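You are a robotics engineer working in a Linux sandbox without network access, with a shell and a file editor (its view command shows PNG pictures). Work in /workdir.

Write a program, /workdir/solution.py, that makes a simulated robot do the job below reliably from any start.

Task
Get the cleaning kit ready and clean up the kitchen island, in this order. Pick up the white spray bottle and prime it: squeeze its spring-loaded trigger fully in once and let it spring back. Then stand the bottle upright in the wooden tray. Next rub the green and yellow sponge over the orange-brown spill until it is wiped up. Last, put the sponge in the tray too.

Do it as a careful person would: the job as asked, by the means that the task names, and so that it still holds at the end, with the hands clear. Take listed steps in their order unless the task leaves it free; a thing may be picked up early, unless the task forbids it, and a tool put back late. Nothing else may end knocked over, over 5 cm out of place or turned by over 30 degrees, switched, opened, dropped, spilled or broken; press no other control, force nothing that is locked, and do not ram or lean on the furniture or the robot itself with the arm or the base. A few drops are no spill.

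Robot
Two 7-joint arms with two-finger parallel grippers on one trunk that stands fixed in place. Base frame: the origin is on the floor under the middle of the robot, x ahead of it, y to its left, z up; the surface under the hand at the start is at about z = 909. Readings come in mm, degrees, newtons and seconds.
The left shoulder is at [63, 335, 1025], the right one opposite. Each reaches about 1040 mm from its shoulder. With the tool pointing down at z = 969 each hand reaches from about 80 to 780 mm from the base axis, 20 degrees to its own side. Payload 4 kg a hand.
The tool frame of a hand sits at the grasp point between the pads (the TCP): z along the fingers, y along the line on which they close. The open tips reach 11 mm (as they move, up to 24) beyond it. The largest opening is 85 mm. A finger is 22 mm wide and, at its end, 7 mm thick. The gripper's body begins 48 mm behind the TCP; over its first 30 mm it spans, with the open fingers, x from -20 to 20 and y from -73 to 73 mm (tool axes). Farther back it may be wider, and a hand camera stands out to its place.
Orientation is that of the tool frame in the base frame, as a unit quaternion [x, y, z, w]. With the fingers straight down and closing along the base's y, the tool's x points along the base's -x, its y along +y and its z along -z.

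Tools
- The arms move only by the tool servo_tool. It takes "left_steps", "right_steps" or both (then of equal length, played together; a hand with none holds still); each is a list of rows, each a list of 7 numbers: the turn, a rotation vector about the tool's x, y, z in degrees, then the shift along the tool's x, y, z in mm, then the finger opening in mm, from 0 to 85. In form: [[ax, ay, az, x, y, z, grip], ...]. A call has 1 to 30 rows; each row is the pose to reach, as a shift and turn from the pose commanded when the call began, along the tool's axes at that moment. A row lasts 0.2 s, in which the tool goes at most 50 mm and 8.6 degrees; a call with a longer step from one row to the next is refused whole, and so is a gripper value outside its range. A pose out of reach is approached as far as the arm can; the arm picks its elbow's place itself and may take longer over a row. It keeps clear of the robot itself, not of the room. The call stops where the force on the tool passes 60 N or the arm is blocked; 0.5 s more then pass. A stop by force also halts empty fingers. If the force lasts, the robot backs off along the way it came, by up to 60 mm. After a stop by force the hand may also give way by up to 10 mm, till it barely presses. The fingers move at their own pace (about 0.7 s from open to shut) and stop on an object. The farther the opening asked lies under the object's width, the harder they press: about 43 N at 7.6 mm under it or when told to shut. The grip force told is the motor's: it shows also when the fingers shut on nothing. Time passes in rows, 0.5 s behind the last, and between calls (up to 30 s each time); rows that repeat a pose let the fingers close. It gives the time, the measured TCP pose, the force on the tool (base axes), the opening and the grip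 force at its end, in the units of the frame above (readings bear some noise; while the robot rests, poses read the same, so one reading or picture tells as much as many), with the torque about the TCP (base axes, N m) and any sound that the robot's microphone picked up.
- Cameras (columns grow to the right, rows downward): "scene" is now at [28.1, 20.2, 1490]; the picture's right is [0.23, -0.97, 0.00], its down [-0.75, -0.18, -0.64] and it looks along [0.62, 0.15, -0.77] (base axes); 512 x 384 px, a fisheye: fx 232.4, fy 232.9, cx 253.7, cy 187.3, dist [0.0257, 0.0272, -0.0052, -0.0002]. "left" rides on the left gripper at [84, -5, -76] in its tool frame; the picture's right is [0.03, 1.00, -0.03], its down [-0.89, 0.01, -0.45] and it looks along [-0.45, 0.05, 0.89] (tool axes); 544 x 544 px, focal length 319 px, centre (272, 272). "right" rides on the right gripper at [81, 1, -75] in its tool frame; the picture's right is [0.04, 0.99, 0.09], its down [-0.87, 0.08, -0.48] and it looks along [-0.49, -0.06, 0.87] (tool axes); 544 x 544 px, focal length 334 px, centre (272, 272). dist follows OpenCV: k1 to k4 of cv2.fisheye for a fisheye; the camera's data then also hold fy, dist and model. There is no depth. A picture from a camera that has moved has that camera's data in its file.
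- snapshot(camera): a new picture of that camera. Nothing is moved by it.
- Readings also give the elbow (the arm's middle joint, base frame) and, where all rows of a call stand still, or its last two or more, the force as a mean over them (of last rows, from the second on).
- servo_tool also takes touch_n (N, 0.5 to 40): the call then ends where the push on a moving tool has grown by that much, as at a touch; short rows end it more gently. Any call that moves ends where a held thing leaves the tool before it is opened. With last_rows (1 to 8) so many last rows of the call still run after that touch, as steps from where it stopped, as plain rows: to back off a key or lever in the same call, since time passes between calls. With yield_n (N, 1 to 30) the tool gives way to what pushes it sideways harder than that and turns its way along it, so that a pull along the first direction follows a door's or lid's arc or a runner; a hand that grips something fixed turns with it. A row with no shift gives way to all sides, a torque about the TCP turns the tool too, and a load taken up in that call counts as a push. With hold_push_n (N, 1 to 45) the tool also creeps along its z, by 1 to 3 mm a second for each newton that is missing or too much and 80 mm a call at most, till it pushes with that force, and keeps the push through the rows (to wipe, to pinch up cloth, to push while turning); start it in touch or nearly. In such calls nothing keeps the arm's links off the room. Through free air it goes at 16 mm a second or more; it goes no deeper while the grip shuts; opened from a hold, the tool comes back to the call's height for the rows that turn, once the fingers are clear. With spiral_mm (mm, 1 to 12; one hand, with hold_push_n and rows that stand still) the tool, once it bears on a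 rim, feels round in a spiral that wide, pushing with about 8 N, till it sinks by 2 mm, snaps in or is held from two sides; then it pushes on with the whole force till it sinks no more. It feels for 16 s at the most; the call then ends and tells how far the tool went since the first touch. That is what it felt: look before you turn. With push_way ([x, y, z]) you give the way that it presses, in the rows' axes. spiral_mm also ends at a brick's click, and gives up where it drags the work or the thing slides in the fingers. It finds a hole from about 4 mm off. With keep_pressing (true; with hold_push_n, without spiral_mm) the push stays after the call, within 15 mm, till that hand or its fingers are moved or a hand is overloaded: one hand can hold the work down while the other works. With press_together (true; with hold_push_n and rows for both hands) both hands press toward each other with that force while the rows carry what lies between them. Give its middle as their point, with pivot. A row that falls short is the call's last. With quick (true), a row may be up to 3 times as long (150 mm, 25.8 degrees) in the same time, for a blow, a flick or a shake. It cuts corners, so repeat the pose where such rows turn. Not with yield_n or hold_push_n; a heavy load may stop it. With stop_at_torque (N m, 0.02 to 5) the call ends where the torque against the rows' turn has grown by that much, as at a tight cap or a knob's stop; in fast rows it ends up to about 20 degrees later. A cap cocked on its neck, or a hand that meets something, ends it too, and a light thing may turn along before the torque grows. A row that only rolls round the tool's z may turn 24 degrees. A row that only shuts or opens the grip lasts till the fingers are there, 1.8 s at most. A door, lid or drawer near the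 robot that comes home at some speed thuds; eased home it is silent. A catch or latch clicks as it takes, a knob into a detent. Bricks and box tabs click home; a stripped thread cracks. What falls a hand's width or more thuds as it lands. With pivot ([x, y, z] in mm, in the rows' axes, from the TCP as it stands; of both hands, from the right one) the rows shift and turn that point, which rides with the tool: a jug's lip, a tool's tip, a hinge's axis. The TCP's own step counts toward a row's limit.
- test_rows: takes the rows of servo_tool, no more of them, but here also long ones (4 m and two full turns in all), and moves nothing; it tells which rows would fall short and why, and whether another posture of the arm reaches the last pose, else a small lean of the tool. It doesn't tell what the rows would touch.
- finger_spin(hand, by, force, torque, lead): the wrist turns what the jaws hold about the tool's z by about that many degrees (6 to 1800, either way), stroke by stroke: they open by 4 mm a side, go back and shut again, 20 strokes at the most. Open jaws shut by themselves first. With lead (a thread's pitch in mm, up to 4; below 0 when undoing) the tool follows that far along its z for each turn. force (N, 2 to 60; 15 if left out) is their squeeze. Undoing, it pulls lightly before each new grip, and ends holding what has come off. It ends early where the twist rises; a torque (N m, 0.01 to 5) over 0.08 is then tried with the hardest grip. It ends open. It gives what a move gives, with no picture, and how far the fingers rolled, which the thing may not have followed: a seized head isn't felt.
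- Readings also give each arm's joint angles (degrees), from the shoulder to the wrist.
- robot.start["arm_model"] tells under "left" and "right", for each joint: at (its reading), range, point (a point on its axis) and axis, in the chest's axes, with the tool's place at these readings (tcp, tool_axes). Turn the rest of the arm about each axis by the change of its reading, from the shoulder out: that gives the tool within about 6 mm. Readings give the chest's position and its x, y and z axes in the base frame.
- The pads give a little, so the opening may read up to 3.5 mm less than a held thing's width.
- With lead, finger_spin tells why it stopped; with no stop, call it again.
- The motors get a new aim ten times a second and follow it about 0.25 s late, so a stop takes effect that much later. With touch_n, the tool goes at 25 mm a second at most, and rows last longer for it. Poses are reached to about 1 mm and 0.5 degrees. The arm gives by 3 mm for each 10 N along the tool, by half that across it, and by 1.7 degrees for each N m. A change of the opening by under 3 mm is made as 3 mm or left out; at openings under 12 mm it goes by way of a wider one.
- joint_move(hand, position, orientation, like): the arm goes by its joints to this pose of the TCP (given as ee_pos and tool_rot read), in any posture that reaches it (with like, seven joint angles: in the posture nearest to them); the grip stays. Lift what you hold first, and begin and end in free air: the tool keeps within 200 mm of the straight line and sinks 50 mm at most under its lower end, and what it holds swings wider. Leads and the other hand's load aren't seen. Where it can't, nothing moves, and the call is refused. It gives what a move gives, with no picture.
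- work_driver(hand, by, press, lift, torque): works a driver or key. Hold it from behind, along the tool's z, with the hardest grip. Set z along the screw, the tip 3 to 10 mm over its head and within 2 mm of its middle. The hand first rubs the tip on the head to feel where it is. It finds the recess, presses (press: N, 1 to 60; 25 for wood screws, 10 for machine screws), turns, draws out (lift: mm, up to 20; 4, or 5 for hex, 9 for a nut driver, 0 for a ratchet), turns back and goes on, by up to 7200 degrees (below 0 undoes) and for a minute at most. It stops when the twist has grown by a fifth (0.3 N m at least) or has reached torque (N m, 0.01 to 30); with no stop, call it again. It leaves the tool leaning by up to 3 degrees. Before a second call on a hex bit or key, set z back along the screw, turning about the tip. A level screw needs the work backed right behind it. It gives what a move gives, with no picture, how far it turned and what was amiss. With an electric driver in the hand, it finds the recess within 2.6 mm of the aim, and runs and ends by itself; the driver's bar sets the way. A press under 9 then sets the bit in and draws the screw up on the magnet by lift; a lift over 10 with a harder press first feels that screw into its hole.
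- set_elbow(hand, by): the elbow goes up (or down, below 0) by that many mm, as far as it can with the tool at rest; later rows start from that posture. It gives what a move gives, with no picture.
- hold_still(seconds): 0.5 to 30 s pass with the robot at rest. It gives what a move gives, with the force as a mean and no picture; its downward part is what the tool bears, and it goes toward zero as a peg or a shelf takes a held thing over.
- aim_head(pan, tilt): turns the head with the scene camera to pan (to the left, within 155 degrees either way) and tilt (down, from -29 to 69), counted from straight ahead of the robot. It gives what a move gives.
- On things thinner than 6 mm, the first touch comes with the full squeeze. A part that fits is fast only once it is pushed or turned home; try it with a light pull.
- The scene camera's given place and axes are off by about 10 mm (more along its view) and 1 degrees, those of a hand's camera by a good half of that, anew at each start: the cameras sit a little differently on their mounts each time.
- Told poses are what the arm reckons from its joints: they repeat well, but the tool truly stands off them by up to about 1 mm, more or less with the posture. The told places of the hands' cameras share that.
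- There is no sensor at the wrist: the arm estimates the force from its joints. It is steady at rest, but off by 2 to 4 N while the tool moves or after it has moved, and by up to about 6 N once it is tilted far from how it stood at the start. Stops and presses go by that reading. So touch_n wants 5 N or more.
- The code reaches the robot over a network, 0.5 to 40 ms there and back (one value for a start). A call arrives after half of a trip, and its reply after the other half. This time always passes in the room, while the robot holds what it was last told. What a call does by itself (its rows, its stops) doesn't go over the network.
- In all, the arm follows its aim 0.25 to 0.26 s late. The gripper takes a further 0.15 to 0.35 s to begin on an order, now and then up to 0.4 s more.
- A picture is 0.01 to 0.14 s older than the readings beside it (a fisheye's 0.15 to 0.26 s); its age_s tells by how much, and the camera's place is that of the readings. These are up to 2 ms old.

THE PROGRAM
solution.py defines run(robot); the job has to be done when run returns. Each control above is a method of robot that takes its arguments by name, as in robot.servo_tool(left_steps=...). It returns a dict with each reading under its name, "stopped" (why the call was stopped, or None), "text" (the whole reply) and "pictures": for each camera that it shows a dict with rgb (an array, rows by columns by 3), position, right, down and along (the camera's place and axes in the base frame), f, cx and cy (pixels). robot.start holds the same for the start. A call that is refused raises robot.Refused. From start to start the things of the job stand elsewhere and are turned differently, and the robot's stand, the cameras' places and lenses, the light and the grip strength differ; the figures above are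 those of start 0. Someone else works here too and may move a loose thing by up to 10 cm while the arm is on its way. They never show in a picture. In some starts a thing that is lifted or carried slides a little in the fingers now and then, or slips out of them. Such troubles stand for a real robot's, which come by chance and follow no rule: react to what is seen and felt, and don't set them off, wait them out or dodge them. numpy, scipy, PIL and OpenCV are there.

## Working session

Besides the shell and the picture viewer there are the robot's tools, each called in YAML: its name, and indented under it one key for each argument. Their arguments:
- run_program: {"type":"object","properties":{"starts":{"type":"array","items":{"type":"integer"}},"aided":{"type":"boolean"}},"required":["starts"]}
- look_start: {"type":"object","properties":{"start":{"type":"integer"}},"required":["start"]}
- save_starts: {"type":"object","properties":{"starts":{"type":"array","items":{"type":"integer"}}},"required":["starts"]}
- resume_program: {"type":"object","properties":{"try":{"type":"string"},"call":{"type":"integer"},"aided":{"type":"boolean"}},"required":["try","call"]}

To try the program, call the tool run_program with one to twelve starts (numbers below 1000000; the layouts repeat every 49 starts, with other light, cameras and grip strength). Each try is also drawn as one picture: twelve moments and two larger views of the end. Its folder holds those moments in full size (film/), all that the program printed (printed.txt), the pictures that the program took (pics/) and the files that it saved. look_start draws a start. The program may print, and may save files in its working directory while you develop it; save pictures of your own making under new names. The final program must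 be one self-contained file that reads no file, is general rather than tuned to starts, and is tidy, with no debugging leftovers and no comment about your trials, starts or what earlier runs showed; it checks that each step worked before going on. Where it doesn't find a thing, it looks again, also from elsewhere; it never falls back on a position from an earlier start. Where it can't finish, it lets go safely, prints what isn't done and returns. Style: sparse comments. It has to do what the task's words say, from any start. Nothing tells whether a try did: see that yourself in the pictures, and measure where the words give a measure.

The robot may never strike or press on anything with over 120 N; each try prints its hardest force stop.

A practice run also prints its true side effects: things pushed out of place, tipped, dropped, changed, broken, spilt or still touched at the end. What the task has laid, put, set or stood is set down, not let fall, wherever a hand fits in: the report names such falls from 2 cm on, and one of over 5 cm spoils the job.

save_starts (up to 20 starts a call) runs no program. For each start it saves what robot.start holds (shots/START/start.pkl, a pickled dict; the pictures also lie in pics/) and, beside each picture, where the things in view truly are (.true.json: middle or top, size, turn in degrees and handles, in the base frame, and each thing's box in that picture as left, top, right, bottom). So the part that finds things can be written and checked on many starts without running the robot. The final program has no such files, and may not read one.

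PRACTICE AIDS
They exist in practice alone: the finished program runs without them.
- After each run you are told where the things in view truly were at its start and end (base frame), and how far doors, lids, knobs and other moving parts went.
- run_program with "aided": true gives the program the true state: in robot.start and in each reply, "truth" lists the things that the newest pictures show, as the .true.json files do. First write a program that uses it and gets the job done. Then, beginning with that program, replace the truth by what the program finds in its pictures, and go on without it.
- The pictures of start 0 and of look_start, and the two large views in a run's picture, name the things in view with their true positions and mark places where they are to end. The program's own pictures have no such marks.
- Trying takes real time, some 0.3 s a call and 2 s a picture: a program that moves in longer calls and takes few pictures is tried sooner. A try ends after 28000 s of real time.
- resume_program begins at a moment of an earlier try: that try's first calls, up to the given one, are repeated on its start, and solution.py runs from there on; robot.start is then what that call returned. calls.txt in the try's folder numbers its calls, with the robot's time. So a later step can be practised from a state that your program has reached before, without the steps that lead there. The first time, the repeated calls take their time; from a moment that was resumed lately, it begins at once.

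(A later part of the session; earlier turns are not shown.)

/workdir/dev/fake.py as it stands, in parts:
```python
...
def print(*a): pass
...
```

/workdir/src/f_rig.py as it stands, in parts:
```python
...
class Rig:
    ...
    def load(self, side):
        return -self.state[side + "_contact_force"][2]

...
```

run_program:
  starts: [221,224,225,226,227,228,229,230,231,232,233,234]

```text
start 221: the program ran to its end; ended at 237 s after 114 calls; force stops 0; side effects: none; picture: runs/028_start221/film.png
truly, at the start (base frame, mm): spray bottle middle [808.0, 72.0, 1036.0], turned 102.0 degrees; serving tray top [665.0, 433.0, 910.0], turned -89.0 degrees; sponge middle [474.0, 30.0, 917.0]; wooden tray middle [665.0, 433.0, 925.0], turned -89.0 degrees
truly, at the end (base frame, mm): spray bottle middle [682.0, 524.0, 1045.0], turned 136.0 degrees; serving tray top [665.0, 433.0, 910.0], turned -89.0 degrees; sponge middle [665.0, 327.0, 926.0]
truly, parts that move: far island unit drawer slides from 0 (shut) to 475 (open) mm: 0 at the start, 0 to 0 on the way, 0 at the end; middle island unit drawer slides from 0 (shut) to 475 (open) mm: 0 at the start, 0 to 0 on the way, 0 at the end; spray bottle trigger turns from 0 (shut) to 20 (open) degrees: -0 at the start, -0 to 20 on the way, -0 at the end; near island unit drawer slides from 0 (shut) to 475 (open) mm: 0 at the start, 0 to 0 on the way, 0 at the end
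All done.

start 224: the program ran to its end; ended at 234 s after 106 calls; force stops 0; side effects: none; picture: runs/028_start224/film.png
truly, at the start (base frame, mm): spray bottle middle [833.0, -210.0, 1053.0], turned 121.0 degrees; serving tray top [665.0, 474.0, 927.0], turned 13.0 degrees; sponge middle [494.0, -144.0, 935.0]
truly, at the end (base frame, mm): spray bottle middle [767.0, 481.0, 1062.0], turned 137.0 degrees; spray bottle trigger middle [794.0, 456.0, 1152.0], turned to -0.0 degrees (shut 0.0, open 20.0); serving tray top [665.0, 474.0, 927.0], turned 13.0 degrees; sponge middle [594.0, 479.0, 943.0]
truly, parts that move: spray bottle trigger turns from 0 (shut) to 20 (open) degrees: -0 at the start, -0 to 20 on the way, -0 at the end; middle island unit drawer slides from 0 (shut) to 475 (open) mm: 0 at the start, 0 to 0 on the way, 0 at the end; near island unit drawer slides from 0 (shut) to 475 (open) mm: 0 at the start, 0 to 0 on the way, 0 at the end; far island unit drawer slides from 0 (shut) to 475 (open) mm: 0 at the start, 0 to 0 on the way, 0 at the end
All done.

start 225: the program ran to its end; ended at 291 s after 141 calls; force stops 0; side effects: none; picture: runs/028_start225/film.png
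truly, at the start (base frame, mm): spray bottle middle [806.0, -326.0, 1040.0], turned 98.0 degrees; spray bottle trigger middle [811.0, -362.0, 1130.0], turned to -0.0 degrees (shut 0.0, open 20.0); sponge middle [658.0, -218.0, 921.0]
truly, at the end (base frame, mm): spray bottle middle [882.0, 457.0, 1048.0], turned -179.0 degrees; serving tray top [805.0, 395.0, 913.0], turned 50.0 degrees; sponge middle [735.0, 341.0, 930.0]
truly, parts that move: spray bottle trigger turns from 0 (shut) to 20 (open) degrees: -0 at the start, -0 to 20 on the way, -0 at the end; far island unit drawer slides from 0 (shut) to 475 (open) mm: 0 at the start, 0 to 0 on the way, 0 at the end
All done.

start 226: the program ran to its end; ended at 244 s after 114 calls; force stops 0; side effects: none; picture: runs/028_start226/film.png
truly, at the start (base frame, mm): spray bottle middle [701.0, 68.0, 1050.0], turned -82.0 degrees; serving tray top [556.0, 549.0, 923.0], turned 108.0 degrees; sponge middle [524.0, 238.0, 931.0]; wooden tray middle [556.0, 549.0, 939.0], turned 108.0 degrees
truly, at the end (base frame, mm): spray bottle middle [507.0, 654.0, 1058.0], turned -16.0 degrees; serving tray top [556.0, 549.0, 923.0], turned 108.0 degrees; sponge middle [593.0, 450.0, 940.0]
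truly, parts that move: spray bottle trigger turns from 0 (shut) to 20 (open) degrees: -0 at the start, -0 to 20 on the way, -0 at the end; far island unit drawer slides from 0 (shut) to 475 (open) mm: 0 at the start, 0 to 0 on the way, 0 at the end; middle island unit drawer slides from 0 (shut) to 475 (open) mm: 0 at the start, 0 to 0 on the way, 0 at the end; near island unit drawer slides from 0 (shut) to 475 (open) mm: 0 at the start, 0 to 0 on the way, 0 at the end
All done.

start 227: the program ran to its end; ended at 221 s after 106 calls; force stops 0; side effects: none; picture: runs/028_start227/film.png
truly, at the start (base frame, mm): spray bottle middle [901.0, 8.0, 1042.0], turned 20.0 degrees; spray bottle trigger middle [867.0, -5.0, 1133.0], turned to -0.0 degrees (shut 0.0, open 20.0); serving tray top [519.0, 384.0, 916.0], turned 176.0 degrees; sponge middle [720.0, -199.0, 924.0]; wooden tray middle [519.0, 384.0, 933.0], turned 176.0 degrees
truly, at the end (base frame, mm): spray bottle middle [614.0, 352.0, 1051.0], turned 46.0 degrees; spray bottle trigger middle [589.0, 325.0, 1142.0], turned to -0.0 degrees (shut 0.0, open 20.0); serving tray top [519.0, 384.0, 916.0], turned 176.0 degrees; sponge middle [453.0, 407.0, 933.0]
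truly, parts that move: spray bottle trigger turns from 0 (shut) to 20 (open) degrees: -0 at the start, -0 to 20 on the way, -0 at the end; middle island unit drawer slides from 0 (shut) to 475 (open) mm: 0 at the start, 0 to 0 on the way, 0 at the end
All done.

start 228: the program ran to its end; ended at 240 s after 114 calls; force stops 0; side effects: none; picture: runs/028_start228/film.png
truly, at the start (base frame, mm): spray bottle middle [551.0, -209.0, 1039.0], turned 108.0 degrees; spray bottle trigger middle [563.0, -244.0, 1130.0], turned to -0.0 degrees (shut 0.0, open 20.0); serving tray top [813.0, 295.0, 914.0], turned 57.0 degrees; sponge middle [467.0, -11.0, 921.0]
truly, at the end (base frame, mm): spray bottle middle [879.0, 366.0, 1049.0], turned -178.0 degrees; serving tray top [813.0, 295.0, 914.0], turned 57.0 degrees; sponge middle [789.0, 227.0, 931.0]
truly, parts that move: spray bottle trigger turns from 0 (shut) to 20 (open) degrees: -0 at the start, -0 to 20 on the way, -0 at the end; middle island unit drawer slides from 0 (shut) to 475 (open) mm: 0 at the start, 0 to 0 on the way, 0 at the end; far island unit drawer slides from 0 (shut) to 475 (open) mm: 0 at the start, 0 to 0 on the way, 0 at the end; near island unit drawer slides from 0 (shut) to 475 (open) mm: 0 at the start, 0 to 0 on the way, 0 at the end
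All done.

start 229: the program ran to its end; ended at 244 s after 111 calls; force stops 0; side effects: none; picture: runs/028_start229/film.png
truly, at the start (base frame, mm): spray bottle middle [605.0, 14.0, 1036.0], turned 45.0 degrees; spray bottle trigger middle [579.0, -12.0, 1127.0], turned to -0.0 degrees (shut 0.0, open 20.0); serving tray top [555.0, 437.0, 910.0], turned -126.0 degrees; sponge middle [447.0, -218.0, 918.0]
truly, at the end (base frame, mm): spray bottle middle [625.0, 522.0, 1045.0], turned -31.0 degrees; serving tray top [555.0, 437.0, 910.0], turned -126.0 degrees; sponge middle [572.0, 379.0, 926.0]
truly, parts that move: spray bottle trigger turns from 0 (shut) to 20 (open) degrees: -0 at the start, -0 to 20 on the way, -0 at the end; middle island unit drawer slides from 0 (shut) to 475 (open) mm: 0 at the start, 0 to 0 on the way, 0 at the end; near island unit drawer slides from 0 (shut) to 475 (open) mm: 0 at the start, 0 to 0 on the way, 0 at the end; far island unit drawer slides from 0 (shut) to 475 (open) mm: 0 at the start, 0 to 0 on the way, 0 at the end
All done.

start 230: the program ran to its end; ended at 207 s after 105 calls; force stops 0; side effects: none; picture: runs/028_start230/film.png
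truly, at the start (base frame, mm): spray bottle middle [802.0, -93.0, 1046.0], turned 5.0 degrees; spray bottle trigger middle [766.0, -96.0, 1136.0], turned to -0.0 degrees (shut 0.0, open 20.0); serving tray top [666.0, 221.0, 921.0], turned -143.0 degrees; sponge middle [431.0, -153.0, 927.0]; wooden tray middle [666.0, 221.0, 938.0], turned -143.0 degrees
truly, at the end (base frame, mm): spray bottle middle [738.0, 226.0, 1056.0], turned 32.0 degrees; spray bottle trigger middle [707.0, 207.0, 1146.0], turned to -0.0 degrees (shut 0.0, open 20.0); serving tray top [666.0, 221.0, 921.0], turned -143.0 degrees; sponge middle [540.0, 191.0, 937.0]
truly, parts that move: spray bottle trigger turns from 0 (shut) to 20 (open) degrees: -0 at the start, -0 to 20 on the way, -0 at the end; middle island unit drawer slides from 0 (shut) to 475 (open) mm: 0 at the start, 0 to 0 on the way, 0 at the end; near island unit drawer slides from 0 (shut) to 475 (open) mm: 0 at the start, 0 to 0 on the way, 0 at the end; far island unit drawer slides from 0 (shut) to 475 (open) mm: 0 at the start, 0 to 0 on the way, 0 at the end
All done.

start 231: the program ran to its end; ended at 233 s after 110 calls; force stops 0; side effects: none; picture: runs/028_start231/film.png
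truly, at the start (base frame, mm): spray bottle middle [592.0, -51.0, 1051.0], turned 29.0 degrees; spray bottle trigger middle [560.0, -69.0, 1142.0], turned to -0.0 degrees (shut 0.0, open 20.0); serving tray top [785.0, 275.0, 926.0], turned 136.0 degrees; sponge middle [430.0, -51.0, 933.0]
truly, at the end (base frame, mm): spray bottle middle [848.0, 175.0, 1061.0], turned -17.0 degrees; spray bottle trigger middle [813.0, 186.0, 1151.0], turned to -0.0 degrees (shut 0.0, open 20.0); serving tray top [785.0, 275.0, 926.0], turned 136.0 degrees; sponge middle [704.0, 334.0, 942.0]
truly, parts that move: spray bottle trigger turns from 0 (shut) to 20 (open) degrees: -0 at the start, -0 to 20 on the way, -0 at the end; far island unit drawer slides from 0 (shut) to 475 (open) mm: 0 at the start, 0 to 0 on the way, 0 at the end
All done.

start 232: the program ran to its end; ended at 277 s after 127 calls; force stops 0; side effects: none; picture: runs/028_start232/film.png
truly, at the start (base frame, mm): spray bottle middle [916.0, 167.0, 1045.0], turned -79.0 degrees; serving tray top [614.0, 563.0, 919.0], turned -180.0 degrees; sponge middle [404.0, -16.0, 926.0]; middle island unit drawer middle [609.0, 66.0, 787.0], slid to 0.0 (shut 0.0, open 475.0)
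truly, at the end (base frame, mm): spray bottle middle [716.0, 602.0, 1054.0], turned 180.0 degrees; spray bottle trigger middle [752.0, 602.0, 1144.0], turned to -0.0 degrees (shut 0.0, open 20.0); serving tray top [614.0, 563.0, 919.0], turned -180.0 degrees; sponge middle [533.0, 601.0, 935.0]
truly, parts that move: middle island unit drawer slides from 0 (shut) to 475 (open) mm: 0 at the start, 0 to 0 on the way, 0 at the end; spray bottle trigger turns from 0 (shut) to 20 (open) degrees: -0 at the start, -0 to 20 on the way, -0 at the end; near island unit drawer slides from 0 (shut) to 475 (open) mm: 0 at the start, 0 to 0 on the way, 0 at the end; far island unit drawer slides from 0 (shut) to 475 (open) mm: 0 at the start, 0 to 0 on the way, 0 at the end
All done.

start 233: the program ran to its end; ended at 280 s after 130 calls; force stops 0; side effects: none; picture: runs/028_start233/film.png
truly, at the start (base frame, mm): spray bottle middle [743.0, -211.0, 1040.0], turned 25.0 degrees; serving tray top [795.0, 378.0, 913.0], turned 80.0 degrees; sponge middle [543.0, 3.0, 921.0]; middle island unit drawer middle [480.0, -28.0, 782.0], slid to 0.0 (shut 0.0, open 475.0)
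truly, at the end (base frame, mm): spray bottle middle [793.0, 470.0, 1048.0], turned 137.0 degrees; spray bottle trigger middle [820.0, 444.0, 1139.0], turned to -0.0 degrees (shut 0.0, open 20.0); serving tray top [795.0, 378.0, 913.0], turned 80.0 degrees; sponge middle [789.0, 252.0, 930.0]
truly, parts that move: middle island unit drawer slides from 0 (shut) to 475 (open) mm: 0 at the start, 0 to 0 on the way, 0 at the end; spray bottle trigger turns from 0 (shut) to 20 (open) degrees: -0 at the start, -0 to 20 on the way, -0 at the end; near island unit drawer slides from 0 (shut) to 475 (open) mm: 0 at the start, 0 to 0 on the way, 0 at the end; far island unit drawer slides from 0 (shut) to 475 (open) mm: 0 at the start, 0 to 0 on the way, 0 at the end
All done.

start 234: the program ran to its end; ended at 227 s after 107 calls; force stops 0; side effects: none; picture: runs/028_start234/film.png
truly, at the start (base frame, mm): spray bottle middle [585.0, -191.0, 1049.0], turned -12.0 degrees; spray bottle trigger middle [550.0, -184.0, 1139.0], turned to -0.0 degrees (shut 0.0, open 20.0); sponge middle [554.0, -28.0, 930.0]
truly, at the end (base frame, mm): spray bottle middle [790.0, 450.0, 1058.0], turned -31.0 degrees; spray bottle trigger middle [759.0, 469.0, 1148.0], turned to -0.0 degrees (shut 0.0, open 20.0); serving tray top [724.0, 353.0, 923.0], turned -123.0 degrees; sponge middle [641.0, 287.0, 939.0]
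truly, parts that move: spray bottle trigger turns from 0 (shut) to 20 (open) degrees: -0 at the start, -0 to 20 on the way, -0 at the end; middle island unit drawer slides from 0 (shut) to 475 (open) mm: 0 at the start, 0 to 0 on the way, 0 at the end; near island unit drawer slides from 0 (shut) to 475 (open) mm: 0 at the start, 0 to 0 on the way, 0 at the end; far island unit drawer slides from 0 (shut) to 475 (open) mm: 0 at the start, 0 to 0 on the way, 0 at the end
All done.
```

```bash
cd /workdir; python3 dev/spillsheet.py 028 | tail -1
```

```text
runs/028_start234 096_right.json 115_right.json 12
```

View /workdir/dev/spill_028.png

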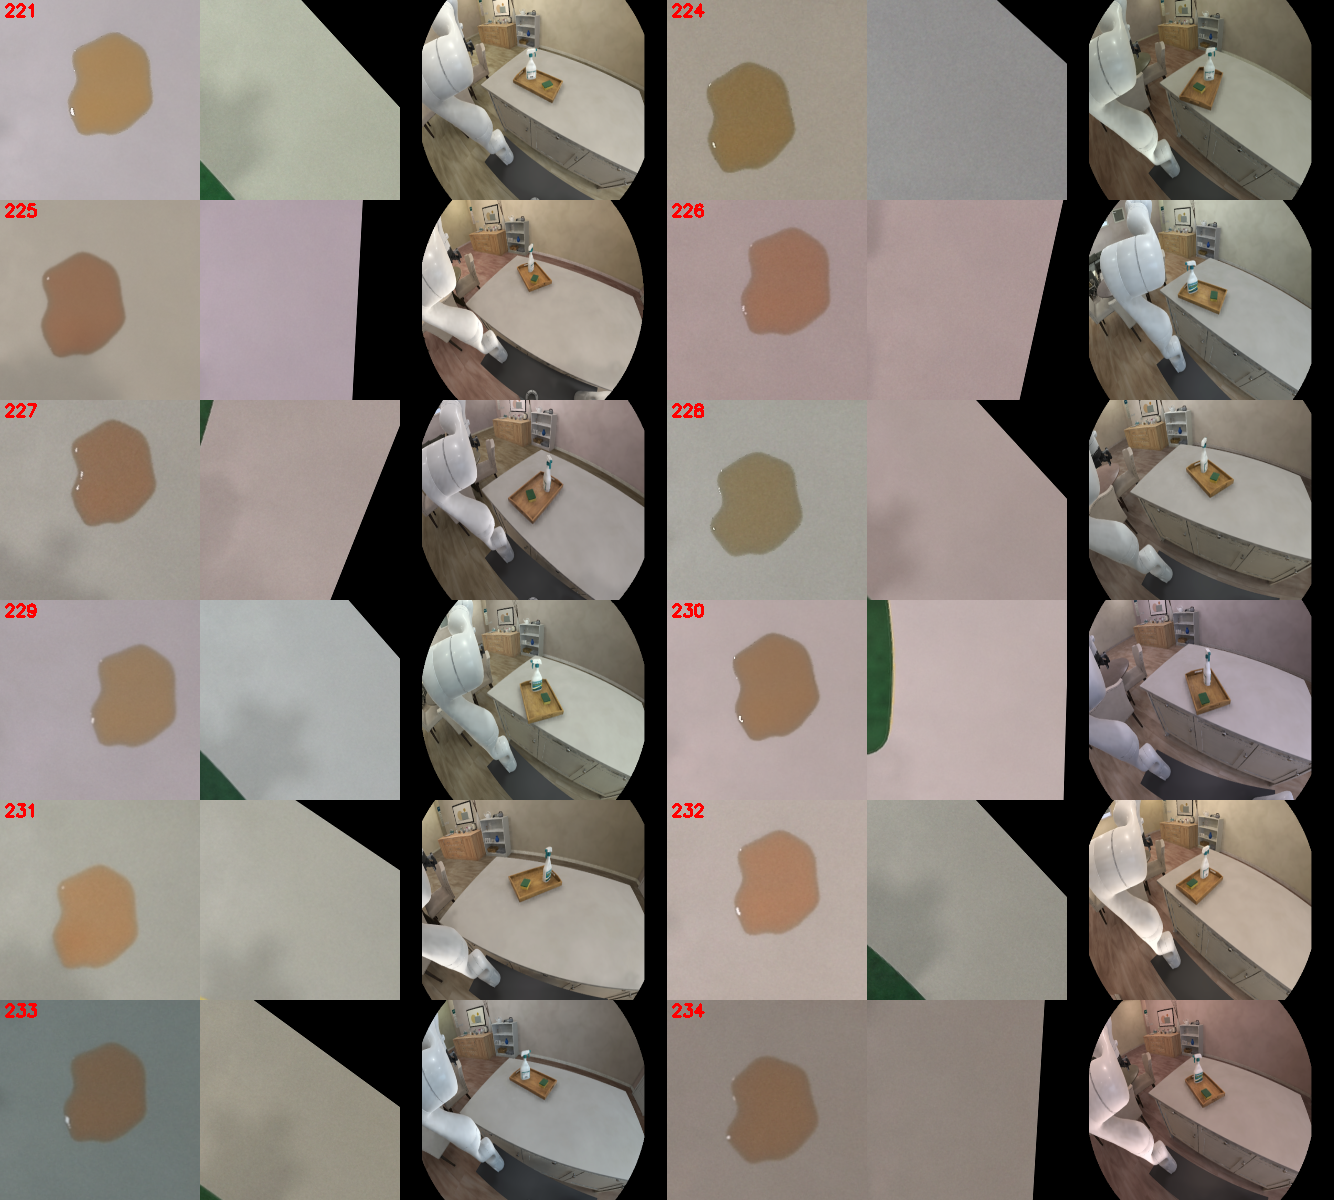

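run_program:
  starts: [235,236,237,238,239,240,241,242,243,244,245,246]

```text
start 235: the program ran to its end; ended at 292 s after 144 calls; force stops 0; side effects: none; picture: runs/029_start235/film.png
truly, at the start (base frame, mm): spray bottle middle [608.0, 163.0, 1046.0], turned 175.0 degrees; serving tray top [512.0, 571.0, 920.0], turned 92.0 degrees; sponge middle [475.0, -36.0, 927.0]; wooden tray middle [512.0, 571.0, 935.0], turned 92.0 degrees
truly, at the end (base frame, mm): spray bottle middle [528.0, 669.0, 1054.0], turned 168.0 degrees; serving tray top [512.0, 571.0, 920.0], turned 92.0 degrees; sponge middle [551.0, 486.0, 936.0]
truly, parts that move: far island unit drawer slides from 0 (shut) to 475 (open) mm: 0 at the start, 0 to 0 on the way, 0 at the end; middle island unit drawer slides from 0 (shut) to 475 (open) mm: 0 at the start, 0 to 0 on the way, 0 at the end; spray bottle trigger turns from 0 (shut) to 20 (open) degrees: -0 at the start, -0 to 20 on the way, -0 at the end; near island unit drawer slides from 0 (shut) to 475 (open) mm: 0 at the start, 0 to 0 on the way, 0 at the end
Setback: the bottle has slipped
All done.

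start 236: the program ran to its end; ended at 231 s after 106 calls; force stops 0; side effects: none; picture: runs/029_start236/film.png
truly, at the start (base frame, mm): spray bottle middle [791.0, -196.0, 1040.0], turned -138.0 degrees; spray bottle trigger middle [818.0, -171.0, 1130.0], turned to -0.0 degrees (shut 0.0, open 20.0); serving tray top [492.0, 514.0, 913.0], turned 75.0 degrees; sponge middle [294.0, -121.0, 921.0]; middle island unit drawer middle [477.0, -87.0, 782.0], slid to 0.0 (shut 0.0, open 475.0)
truly, at the end (base frame, mm): spray bottle middle [523.0, 400.0, 1048.0], turned -120.0 degrees; serving tray top [492.0, 514.0, 913.0], turned 75.0 degrees; sponge middle [539.0, 616.0, 929.0]
truly, parts that move: spray bottle trigger turns from 0 (shut) to 20 (open) degrees: -0 at the start, -0 to 20 on the way, -0 at the end; middle island unit drawer slides from 0 (shut) to 475 (open) mm: 0 at the start, 0 to 0 on the way, 0 at the end; near island unit drawer slides from 0 (shut) to 475 (open) mm: 0 at the start, 0 to 0 on the way, 0 at the end; far island unit drawer slides from 0 (shut) to 475 (open) mm: 0 at the start, 0 to 0 on the way, 0 at the end
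All done.

start 237: the program ran to its end; ended at 197 s after 86 calls; force stops 0; side effects: spray cleaner tipped; sponge was laid on the spill, not wiped over it; picture: runs/029_start237/film.png
truly, at the start (base frame, mm): spray bottle middle [907.0, -82.0, 1050.0], turned 91.0 degrees; sponge middle [508.0, -200.0, 931.0]
truly, at the end (base frame, mm): spray bottle middle [748.0, -250.0, 943.0], turned 81.0 degrees; spray bottle trigger middle [831.0, -300.0, 940.0], turned to -0.0 degrees (shut 0.0, open 20.0); serving tray top [667.0, 414.0, 924.0], turned 173.0 degrees; sponge middle [481.0, -216.0, 931.0]; far island unit drawer middle [658.0, -502.0, 793.0], slid to 0.0 (shut 0.0, open 475.0)
truly, parts that move: spray bottle trigger turns from 0 (shut) to 20 (open) degrees: -0 at the start, -0 to -0 on the way, -0 at the end; far island unit drawer slides from 0 (shut) to 475 (open) mm: 0 at the start, 0 to 0 on the way, 0 at the end; middle island unit drawer slides from 0 (shut) to 475 (open) mm: 0 at the start, 0 to 0 on the way, 0 at the end
Setback: no way to take the bottle
Setback: no way to take the bottle
Setback: no way to take the bottle
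Setback: no way to take the bottle
Setback: no way to take the bottle
Setback: no way to take the bottle
Setback: no way to take the bottle
Setback: no way to take the bottle
Setback: no way to take the bottle
Setback: no way to take the bottle
Setback: no way to take the bottle
Setback: no way to take the bottle
Setback: no way to take the bottle
Setback: no way to take the bottle
Setback: no way to take the bottle
Not done: priming the bottle, standing the bottle in the tray, wiping up the spill, putting the sponge in the tray.

start 238: the program ran to its end; ended at 232 s after 108 calls; force stops 0; side effects: none; picture: runs/029_start238/film.png
truly, at the start (base frame, mm): spray bottle middle [725.0, 159.0, 1044.0], turned -127.0 degrees; spray bottle trigger middle [747.0, 188.0, 1134.0], turned to -0.0 degrees (shut 0.0, open 20.0); serving tray top [851.0, 575.0, 918.0], turned 55.0 degrees; sponge middle [705.0, -16.0, 925.0]
truly, at the end (base frame, mm): spray bottle middle [880.0, 651.0, 1053.0], turned -163.0 degrees; serving tray top [851.0, 575.0, 918.0], turned 55.0 degrees; sponge middle [819.0, 494.0, 934.0]
truly, parts that move: spray bottle trigger turns from 0 (shut) to 20 (open) degrees: -0 at the start, -0 to 20 on the way, -0 at the end; far island unit drawer slides from 0 (shut) to 475 (open) mm: 0 at the start, 0 to 0 on the way, 0 at the end; middle island unit drawer slides from 0 (shut) to 475 (open) mm: 0 at the start, 0 to 0 on the way, 0 at the end; near island unit drawer slides from 0 (shut) to 475 (open) mm: 0 at the start, 0 to 0 on the way, 0 at the end
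All done.

start 239: the program ran to its end; ended at 272 s after 129 calls; force stops 0; side effects: none; picture: runs/029_start239/film.png
truly, at the start (base frame, mm): spray bottle middle [895.0, -25.0, 1051.0], turned -89.0 degrees; sponge middle [590.0, -19.0, 932.0]
truly, at the end (base frame, mm): spray bottle middle [774.0, 558.0, 1060.0], turned -163.0 degrees; spray bottle trigger middle [809.0, 568.0, 1150.0], turned to -0.0 degrees (shut 0.0, open 20.0); serving tray top [679.0, 505.0, 925.0], turned 8.0 degrees; sponge middle [620.0, 481.0, 941.0]
truly, parts that move: far island unit drawer slides from 0 (shut) to 475 (open) mm: 0 at the start, 0 to 0 on the way, 0 at the end; middle island unit drawer slides from 0 (shut) to 475 (open) mm: 0 at the start, 0 to 0 on the way, 0 at the end; spray bottle trigger turns from 0 (shut) to 20 (open) degrees: -0 at the start, -0 to 20 on the way, -0 at the end; near island unit drawer slides from 0 (shut) to 475 (open) mm: 0 at the start, 0 to 0 on the way, 0 at the end
All done.

start 240: the program ran to its end; ended at 222 s after 105 calls; force stops 0; side effects: none; picture: runs/029_start240/film.png
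truly, at the start (base frame, mm): spray bottle middle [836.0, -61.0, 1040.0], turned -42.0 degrees; spray bottle trigger middle [809.0, -36.0, 1130.0], turned to -0.0 degrees (shut 0.0, open 20.0); sponge middle [581.0, -62.0, 921.0]
truly, at the end (base frame, mm): spray bottle middle [810.0, 496.0, 1049.0], turned 2.0 degrees; spray bottle trigger middle [774.0, 494.0, 1139.0], turned to -0.0 degrees (shut 0.0, open 20.0); serving tray top [769.0, 436.0, 914.0], turned -119.0 degrees; sponge middle [751.0, 344.0, 930.0]
truly, parts that move: spray bottle trigger turns from 0 (shut) to 20 (open) degrees: -0 at the start, -0 to 20 on the way, -0 at the end; middle island unit drawer slides from 0 (shut) to 475 (open) mm: 0 at the start, 0 to 0 on the way, 0 at the end; near island unit drawer slides from 0 (shut) to 475 (open) mm: 0 at the start, 0 to 0 on the way, 0 at the end; far island unit drawer slides from 0 (shut) to 475 (open) mm: 0 at the start, 0 to 0 on the way, 0 at the end
All done.

start 241: the program ran to its end; ended at 226 s after 105 calls; force stops 0; side effects: none; picture: runs/029_start241/film.png
truly, at the start (base frame, mm): spray bottle middle [750.0, -279.0, 1041.0], turned 0.0 degrees; spray bottle trigger middle [713.0, -279.0, 1131.0], turned to -0.0 degrees (shut 0.0, open 20.0); sponge middle [504.0, -217.0, 922.0]
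truly, at the end (base frame, mm): spray bottle middle [648.0, 327.0, 1050.0], turned 46.0 degrees; spray bottle trigger middle [623.0, 301.0, 1140.0], turned to -0.0 degrees (shut 0.0, open 20.0); sponge middle [752.0, 245.0, 931.0]
truly, parts that move: spray bottle trigger turns from 0 (shut) to 20 (open) degrees: -0 at the start, -0 to 20 on the way, -0 at the end; middle island unit drawer slides from 0 (shut) to 475 (open) mm: 0 at the start, 0 to 0 on the way, 0 at the end; near island unit drawer slides from 0 (shut) to 475 (open) mm: 0 at the start, 0 to 0 on the way, 0 at the end; far island unit drawer slides from 0 (shut) to 475 (open) mm: 0 at the start, 0 to 0 on the way, 0 at the end
All done.

start 242: the program ran to its end; ended at 252 s after 130 calls; force stops 0; side effects: none; picture: runs/029_start242/film.png
truly, at the start (base frame, mm): spray bottle middle [822.0, -258.0, 1055.0], turned -50.0 degrees; spray bottle trigger middle [799.0, -230.0, 1145.0], turned to -0.0 degrees (shut 0.0, open 20.0); serving tray top [612.0, 397.0, 929.0], turned 88.0 degrees; sponge middle [417.0, -44.0, 936.0]
truly, at the end (base frame, mm): spray bottle middle [596.0, 373.0, 1064.0], turned 48.0 degrees; spray bottle trigger middle [572.0, 345.0, 1154.0], turned to -0.0 degrees (shut 0.0, open 20.0); serving tray top [612.0, 397.0, 929.0], turned 88.0 degrees; sponge middle [585.0, 525.0, 945.0]
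truly, parts that move: spray bottle trigger turns from 0 (shut) to 20 (open) degrees: -0 at the start, -0 to 20 on the way, -0 at the end; middle island unit drawer slides from 0 (shut) to 475 (open) mm: 0 at the start, 0 to 0 on the way, 0 at the end; near island unit drawer slides from 0 (shut) to 475 (open) mm: 0 at the start, 0 to 0 on the way, 0 at the end; far island unit drawer slides from 0 (shut) to 475 (open) mm: 0 at the start, 0 to 0 on the way, 0 at the end
All done.

start 243: the program ran to its end; ended at 284 s after 147 calls; force stops 0; side effects: none; picture: runs/029_start243/film.png
truly, at the start (base frame, mm): spray bottle middle [723.0, -94.0, 1043.0], turned 36.0 degrees; spray bottle trigger middle [693.0, -116.0, 1134.0], turned to -0.0 degrees (shut 0.0, open 20.0); serving tray top [809.0, 429.0, 918.0], turned 65.0 degrees; sponge middle [535.0, -102.0, 925.0]
truly, at the end (base frame, mm): spray bottle middle [846.0, 558.0, 1053.0], turned -162.0 degrees; serving tray top [809.0, 429.0, 918.0], turned 65.0 degrees; sponge middle [819.0, 366.0, 934.0]
truly, parts that move: spray bottle trigger turns from 0 (shut) to 20 (open) degrees: -0 at the start, -0 to 20 on the way, -0 at the end; middle island unit drawer slides from 0 (shut) to 475 (open) mm: 0 at the start, 0 to 0 on the way, 0 at the end; near island unit drawer slides from 0 (shut) to 475 (open) mm: 0 at the start, 0 to 0 on the way, 0 at the end; far island unit drawer slides from 0 (shut) to 475 (open) mm: 0 at the start, 0 to 0 on the way, 0 at the end
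All done.

start 244: the program ran to its end; ended at 268 s after 135 calls; force stops 0; side effects: none; picture: runs/029_start244/film.png
truly, at the start (base frame, mm): spray bottle middle [730.0, -88.0, 1044.0], turned -24.0 degrees; spray bottle trigger middle [697.0, -73.0, 1134.0], turned to -0.0 degrees (shut 0.0, open 20.0); serving tray top [651.0, 521.0, 918.0], turned 110.0 degrees; sponge middle [605.0, -147.0, 925.0]
truly, at the end (base frame, mm): spray bottle middle [602.0, 606.0, 1053.0], turned -31.0 degrees; serving tray top [651.0, 521.0, 918.0], turned 110.0 degrees; sponge middle [691.0, 461.0, 935.0]
truly, parts that move: spray bottle trigger turns from 0 (shut) to 20 (open) degrees: -0 at the start, -0 to 20 on the way, -0 at the end; middle island unit drawer slides from 0 (shut) to 475 (open) mm: 0 at the start, 0 to 0 on the way, 0 at the end; near island unit drawer slides from 0 (shut) to 475 (open) mm: 0 at the start, 0 to 0 on the way, 0 at the end; far island unit drawer slides from 0 (shut) to 475 (open) mm: 0 at the start, 0 to 0 on the way, 0 at the end
All done.

start 245: the program ran to its end; ended at 287 s after 131 calls; force stops 0; side effects: none; picture: runs/029_start245/film.png
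truly, at the start (base frame, mm): spray bottle middle [835.0, 45.0, 1043.0], turned -41.0 degrees; serving tray top [520.0, 230.0, 918.0], turned -64.0 degrees; sponge middle [353.0, -87.0, 925.0]; wooden tray middle [520.0, 230.0, 935.0], turned -64.0 degrees; middle island unit drawer middle [432.0, 64.0, 786.0], slid to 0.0 (shut 0.0, open 475.0)
truly, at the end (base frame, mm): spray bottle middle [468.0, 302.0, 1053.0], turned 108.0 degrees; spray bottle trigger middle [479.0, 267.0, 1143.0], turned to -0.0 degrees (shut 0.0, open 20.0); serving tray top [520.0, 230.0, 918.0], turned -64.0 degrees; sponge middle [567.0, 129.0, 934.0]
truly, parts that move: middle island unit drawer slides from 0 (shut) to 475 (open) mm: 0 at the start, 0 to 0 on the way, 0 at the end; spray bottle trigger turns from 0 (shut) to 20 (open) degrees: -0 at the start, -0 to 20 on the way, -0 at the end; far island unit drawer slides from 0 (shut) to 475 (open) mm: 0 at the start, 0 to 0 on the way, 0 at the end
All done.

start 246: the program ran to its end; ended at 268 s after 126 calls; force stops 0; side effects: none; picture: runs/029_start246/film.png
truly, at the start (base frame, mm): spray bottle middle [766.0, -5.0, 1050.0], turned 65.0 degrees; sponge middle [496.0, -294.0, 931.0]
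truly, at the end (base frame, mm): spray bottle middle [654.0, 468.0, 1058.0], turned 135.0 degrees; serving tray top [680.0, 383.0, 923.0], turned -82.0 degrees; sponge middle [661.0, 270.0, 939.0]
truly, parts that move: spray bottle trigger turns from 0 (shut) to 20 (open) degrees: -0 at the start, -0 to 20 on the way, -0 at the end; middle island unit drawer slides from 0 (shut) to 475 (open) mm: 0 at the start, 0 to 0 on the way, 0 at the end; near island unit drawer slides from 0 (shut) to 475 (open) mm: 0 at the start, 0 to 0 on the way, 0 at the end; far island unit drawer slides from 0 (shut) to 475 (open) mm: 0 at the start, 0 to 0 on the way, 0 at the end
All done.
```

View /workdir/runs/029_start237/film.png

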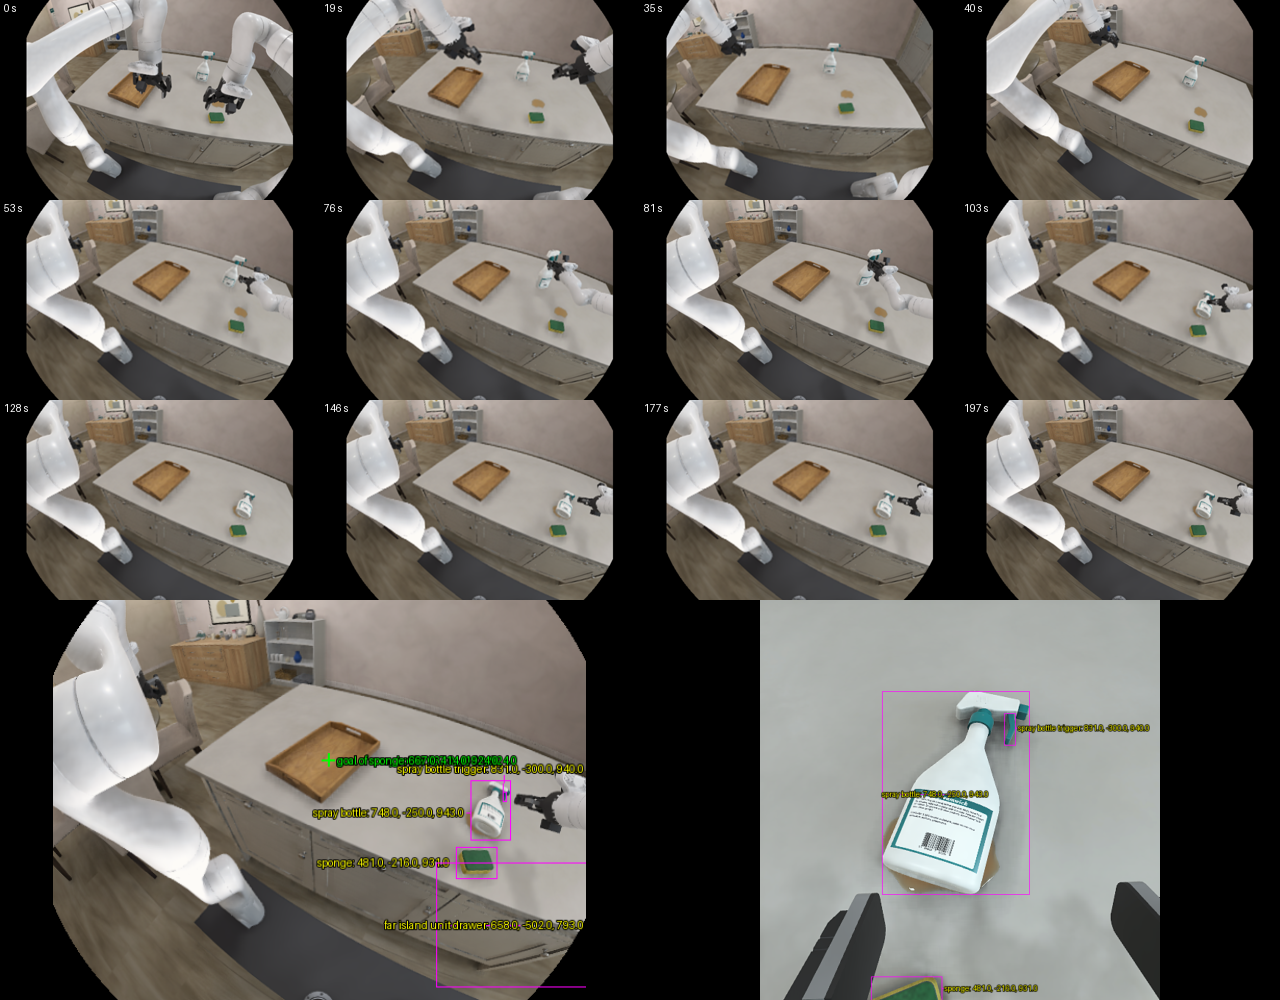

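```bash
cd /workdir; s=237; awk '{printf "%s:%s:%s ", $1,$2,$4}' runs/029_start$s/calls.txt; echo; ls runs/029_start$s/pics | grep png | tr '\n' ' '; cat src/h_eyes.py | sed -n '/def study_bottle/,/def study_sponge/p'
```

```text
1:1.1:servo_tool 2:2.4:servo_tool 3:10.6:joint_move 4:18.5:joint_move 5:23.1:joint_move 6:27.8:joint_move 7:28.9:aim_head 8:28.9:snapshot 9:33.0:joint_move 10:34.5:servo_tool 11:34.5:snapshot 12:35.9:servo_tool 13:35.9:snapshot 14:37.2:servo_tool 15:37.2:snapshot 16:37.6:snapshot 17:39.6:aim_head 18:39.6:snapshot 19:43.1:joint_move 20:46.3:joint_move 21:49.5:joint_move 22:51.2:servo_tool 23:51.2:snapshot 24:52.7:servo_tool 25:52.7:snapshot 26:54.1:servo_tool 27:54.1:snapshot 28:54.5:snapshot 29:62.0:joint_move 30:63.5:servo_tool 31:63.5:snapshot 32:65.3:servo_tool 33:65.3:snapshot 34:66.9:servo_tool 35:66.9:snapshot 36:67.8:servo_tool 37:69.3:servo_tool 38:71.8:servo_tool 39:75.5:servo_tool 40:75.5:snapshot 41:78.0:servo_tool 42:79.2:servo_tool 43:79.2:snapshot 44:81.4:aim_head 45:81.4:snapshot 46:87.1:servo_tool 47:89.0:servo_tool 48:91.7:servo_tool 49:93.7:servo_tool 50:96.2:joint_move 51:96.2:snapshot 52:102.5:joint_move 53:105.9:joint_move 54:105.9:snapshot 55:114.5:joint_move 56:120.0:joint_move 57:120.0:snapshot 58:127.8:joint_move 59:131.8:joint_move 60:131.8:snapshot 61:136.8:joint_move 62:136.8:snapshot 63:141.7:joint_move 64:141.7:snapshot 65:146.5:joint_move 66:146.5:snapshot 67:151.2:joint_move 68:151.2:snapshot 69:155.9:joint_move 70:155.9:snapshot 71:161.2:joint_move 72:161.2:snapshot 73:166.4:joint_move 74:166.4:snapshot 75:171.6:joint_move 76:171.6:snapshot 77:177.0:joint_move 78:177.0:snapshot 79:182.6:joint_move 80:182.6:snapshot 81:187.7:joint_move 82:187.7:snapshot 83:192.4:joint_move 84:192.4:snapshot 85:197.4:joint_move 86:197.4:snapshot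 
000_left.png 000_right.png 000_scene.png 011_scene.png 015_left.png 017_left.png 019_left.png 020_left.png 023_scene.png 029_right.png 032_right.png 034_right.png 035_right.png 039_right.png 041_right.png 043_right.png 050_right.png 053_right.png 056_scene.png 064_right.png 068_right.png 072_left.png 076_right.png 079_right.png 081_right.png 084_right.png 086_right.png 089_right.png 091_right.png 094_right.png 096_right.png 099_right.png 101_right.png 104_right.png 106_right.png 108_right.png     def study_bottle(self):
        world = self.world
        self.survey("bottle")
        for aside, pitches in ((0, (35, 45, 55, 25)), (40, (45, 35, 55)), (-40, (45, 35, 55))):
            steeper = 25 * (tilt(world.bottle) > 30)
            middle = apply(world.bottle, BOTTLE_MIDDLE)
            side, view = self.look_at(SIDES, middle, 340, np.add(pitches, steeper), aside=aside)
            T, fit = self.bottle_in(view)
            dev_bottle(self, "study", view, T, fit)  #DEV
            if fit > self.GOOD_FIT and side in self.correction:
                world.bottle = T
                if tilt(T) < 5:
                    self.note_level(T[2, 3] - world.ground(T[:3, 3]), 3.0)
                return
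        world.bottle = None
        raise Trouble("the bottle isn't where it seemed to be")

    def note_level(self, higher, spread):
        gain = self.level_spread ** 2 / (self.level_spread ** 2 + spread ** 2)
        self.world.level += gain * higher
        self.level_spread = max(self.level_spread * np.sqrt(1 - gain), 2.0)

    def study_tray(self):
        world = self.world
        self.survey("tray")
        found = None
        for distance, pitches in ((520, (65, 55, 45)), (600, (55, 45, 65))):
            _, view = self.look_at([tray_hand(world)], world.tray.centre, distance, pitches, raised=12.0)
            tray = find_tray(Plan(view, (*world.tray.centre[:2], world.level), 480, 3))
            if tray is not None:
                world.tray = found = tray
                if sample(view.open, view.project(tray.rim(8, (TRAY_WALL,)))).mean() > 0.75:
                    break
        dev_world(self, "tray")  #DEV
        if found is None:
            world.tray = None
            raise Trouble("the tray isn't where it seemed to be")
        self.widen_worktop(found.rim())
        pan = heading(found.centre)
        self.tray_watch = pan, self.tray_from_head(pan, found.T)

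    def tray_from_head(self, pan, before):
        view = self.head_view(pan)
        for hull in self.outlines(10):
            view.hide(hull)
        return track_tray(view, Patch(before, self.world.tray.size), self.world.worktop)

    def tray_has_moved(self):
        """Compares with an earlier head picture, so that the head camera's own error drops out."""
        world, (pan, before) = self.world, self.tray_watch
        now = self.tray_from_head(pan, before)
        dev_log("tray watch", now[:2, 3] - before[:2, 3], float(wrap(heading(now[:3, 0]) - heading(before[:3, 0]))))  #DEV
        dev_load(self)  #DEV
        if alike(now, before, 15, 5):
            return False
        world.tray, self.tray_watch = Patch(now @ inv(before) @ world.tray.T, world.tray.size), (pan, now)
        return True

    def sponge_in(self, view):
        """The sponge near its known place, turned the way that is nearer to its known heading."""
        world = self.world
        at = world.sponge[:3, 3]
        for _ in range(2):
            T = find_sponge(Plan(view, (*at[:2], world.ground(at)), 220, 1.2), world.worktop)
            if T is None:
                return None
            if world.ground(T[:3, 3]) == world.ground(at):
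                break
            at = T[:3, 3]
        return T if T[:3, 0] @ world.sponge[:3, 0] > 0 else T @ pose(rotation=rot_z(180.0))

    def study_sponge(self):
```

```bash
cd /workdir; python3 - <<'E'
import cv2,numpy as np
d='runs/029_start237/pics/'
N=('043_right','050_right','053_right','056_scene','064_right','068_right')
a=[]
for n in N:
    im=cv2.imread(d+n+'.png')
    if 'scene' in n: im=im[60:300,272:512]
    im=cv2.resize(im,(480,480)); cv2.putText(im,n,(5,20),0,.7,(0,0,255),2); a.append(im)
cv2.imwrite('/workdir/dev/m.png',np.vstack([np.hstack(a[:3]),np.hstack(a[3:])]))
import json
for n in N: print(n, json.load(open(d+n+'.json')))
E
```

```text
043_right {'position': [829.5, -62.7, 1186.6], 'right': [-0.1564, -0.9858, -0.0603], 'down': [-0.4177, 0.1213, -0.9005], 'along': [0.895, -0.1157, -0.4308], 'f': 359.9, 'cx': 272.0, 'cy': 272.0, 'age_s': 0.087}
050_right {'position': [681.9, -64.0, 1275.3], 'right': [0.557, -0.8284, -0.0596], 'down': [-0.3874, -0.1956, -0.9009], 'along': [0.7346, 0.5249, -0.4298], 'f': 359.9, 'cx': 272.0, 'cy': 272.0, 'age_s': 0.109}
053_right {'position': [669.1, -69.8, 1273.4], 'right': [0.5642, -0.8252, -0.0249], 'down': [-0.2774, -0.1611, -0.9472], 'along': [0.7777, 0.5413, -0.3197], 'f': 359.9, 'cx': 272.0, 'cy': 272.0, 'age_s': 0.11}
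056_scene {'position': [22.7, 48.1, 1498.2], 'right': [0.5237, -0.8519, -0.0001], 'down': [-0.6023, -0.3702, -0.7072], 'along': [0.6024, 0.3705, -0.707], 'f': 225.2, 'cx': 258.5, 'cy': 181.7, 'fy': 225.7, 'dist': [0.0544, 0.0323, -0.0013, -0.0008], 'model': 'fisheye', 'age_s': 0.194}
064_right {'position': [496.1, -137.9, 1240.9], 'right': [0.4049, -0.9143, -0.0091], 'down': [-0.5857, -0.2517, -0.7705], 'along': [0.7022, 0.3173, -0.6374], 'f': 359.9, 'cx': 272.0, 'cy': 272.0, 'age_s': 0.097}
068_right {'position': [644.5, -240.1, 1286.9], 'right': [0.8968, -0.4425, -0.003], 'down': [-0.3414, -0.6874, -0.6411], 'along': [0.2816, 0.5759, -0.7675], 'f': 359.9, 'cx': 272.0, 'cy': 272.0, 'age_s': 0.088}
```

View /workdir/dev/m.png

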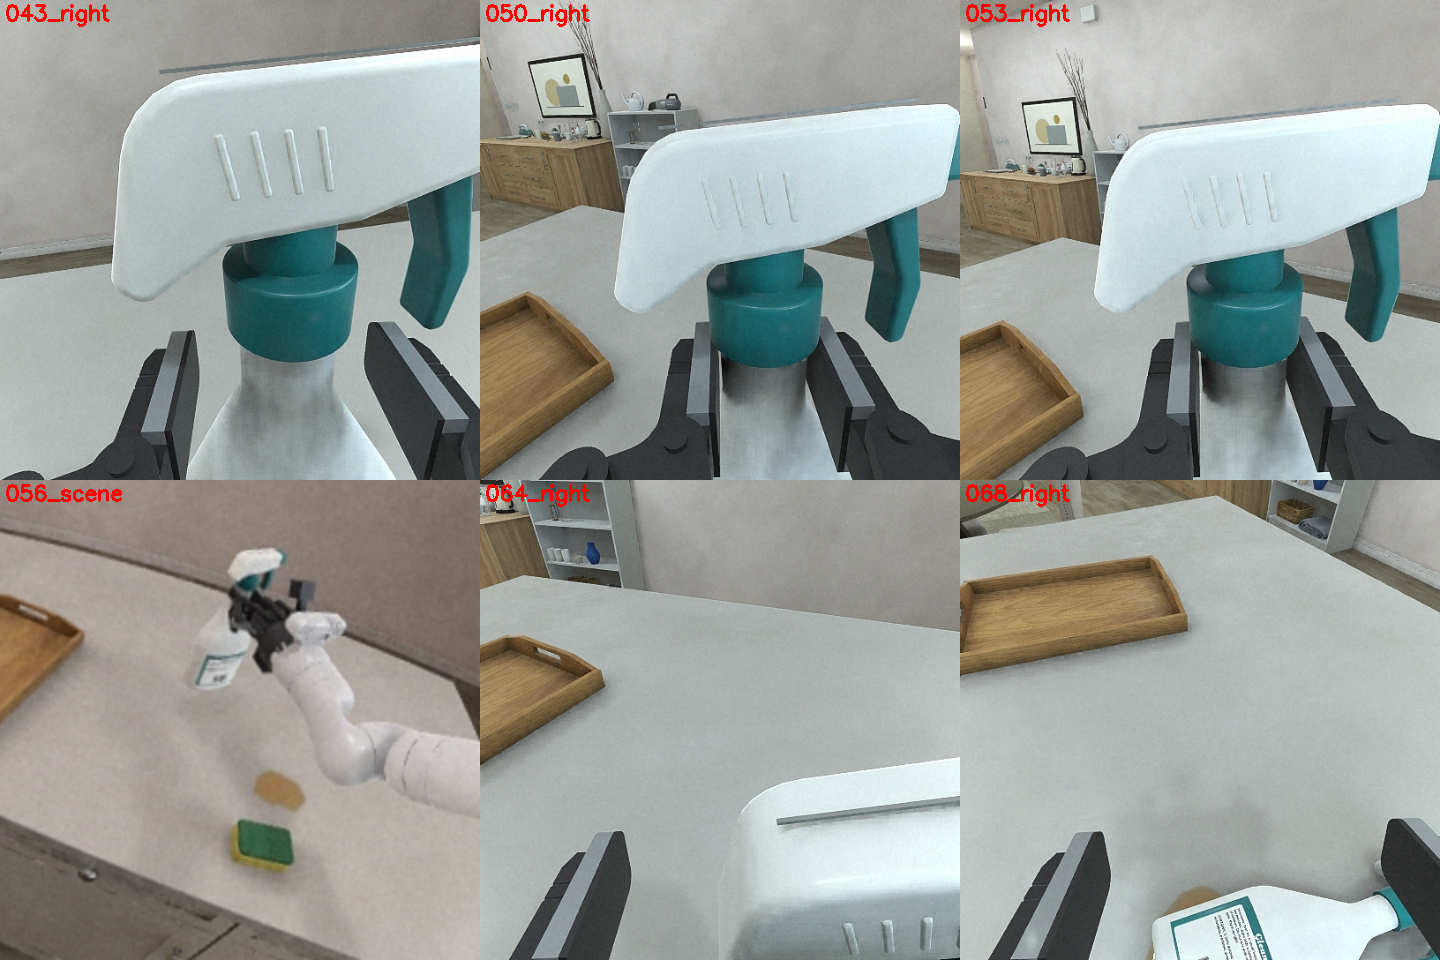

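```bash
cd /workdir; cat > solution.py <<'E'
def run(robot):
    s=robot.start
    print({k:s[k] for k in s if k.startswith('right_') or k=='stopped'})
    print([l for l in s['text'].split('\n') if not l.startswith(('left_','right_','chest'))])
    robot.snapshot(camera='right'); robot.snapshot(camera='scene')
E
```

```text
(no output)
```

resume_program:
  try: "029_start237"
  call: 46

```text
start 237: the program ran to its end; ended at 87 s after 2 calls; force stops 0; side effects: spray cleaner is still touched; sponge was laid on the spill, not wiped over it; picture: runs/030_start237/film.png
truly, at the start (base frame, mm): spray bottle middle [907.0, -82.0, 1050.0], turned 91.0 degrees; sponge middle [508.0, -200.0, 931.0]
truly, at the end (base frame, mm): spray bottle middle [757.0, -25.0, 1052.0], turned 133.0 degrees; spray bottle trigger middle [777.0, -52.0, 1143.0], turned to -0.0 degrees (shut 0.0, open 20.0); serving tray top [667.0, 414.0, 924.0], turned 173.0 degrees; sponge middle [508.0, -200.0, 931.0]; middle island unit drawer middle [624.0, 52.0, 793.0], slid to 0.0 (shut 0.0, open 475.0)
truly, parts that move: far island unit drawer slides from 0 (shut) to 475 (open) mm: 0 at the start, 0 to 0 on the way, 0 at the end; middle island unit drawer slides from 0 (shut) to 475 (open) mm: 0 at the start, 0 to 0 on the way, 0 at the end; spray bottle trigger turns from 0 (shut) to 20 (open) degrees: -0 at the start, -0 to -0 on the way, -0 at the end
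{'stopped': "stopped in row 25 (right hand): the force on the tool changed by as much as was asked; the commanded pose now lies on the row's line, as far along as the tool got", 'right_ee_pos': [738.8, -32.2, 1113.2], 'right_tool_rot': [0.657, 0.214, 0.694, -0.202], 'right_contact_force': [1.0, -0.1, -0.8], 'right_ft_torque': [0.17, 0.17, 0.16], 'right_grip_width': 29.6, 'right_gripper_force': 37.1, 'right_joint angles': [1.6, 40.5, -21.7, 106.0, 19.8, -54.8, 3.9], 'right_elbow': [331.9, -328.0, 1346.1]}
['t: 87.1', "right joints allow a turn about the tool's z of: [350.0, -340.0]", 'head pan, tilt: [31.6, 45.0]', "stopped in row 25 (right hand): the force on the tool changed by as much as was asked; the commanded pose now lies on the row's line, as far along as the tool got"]
```

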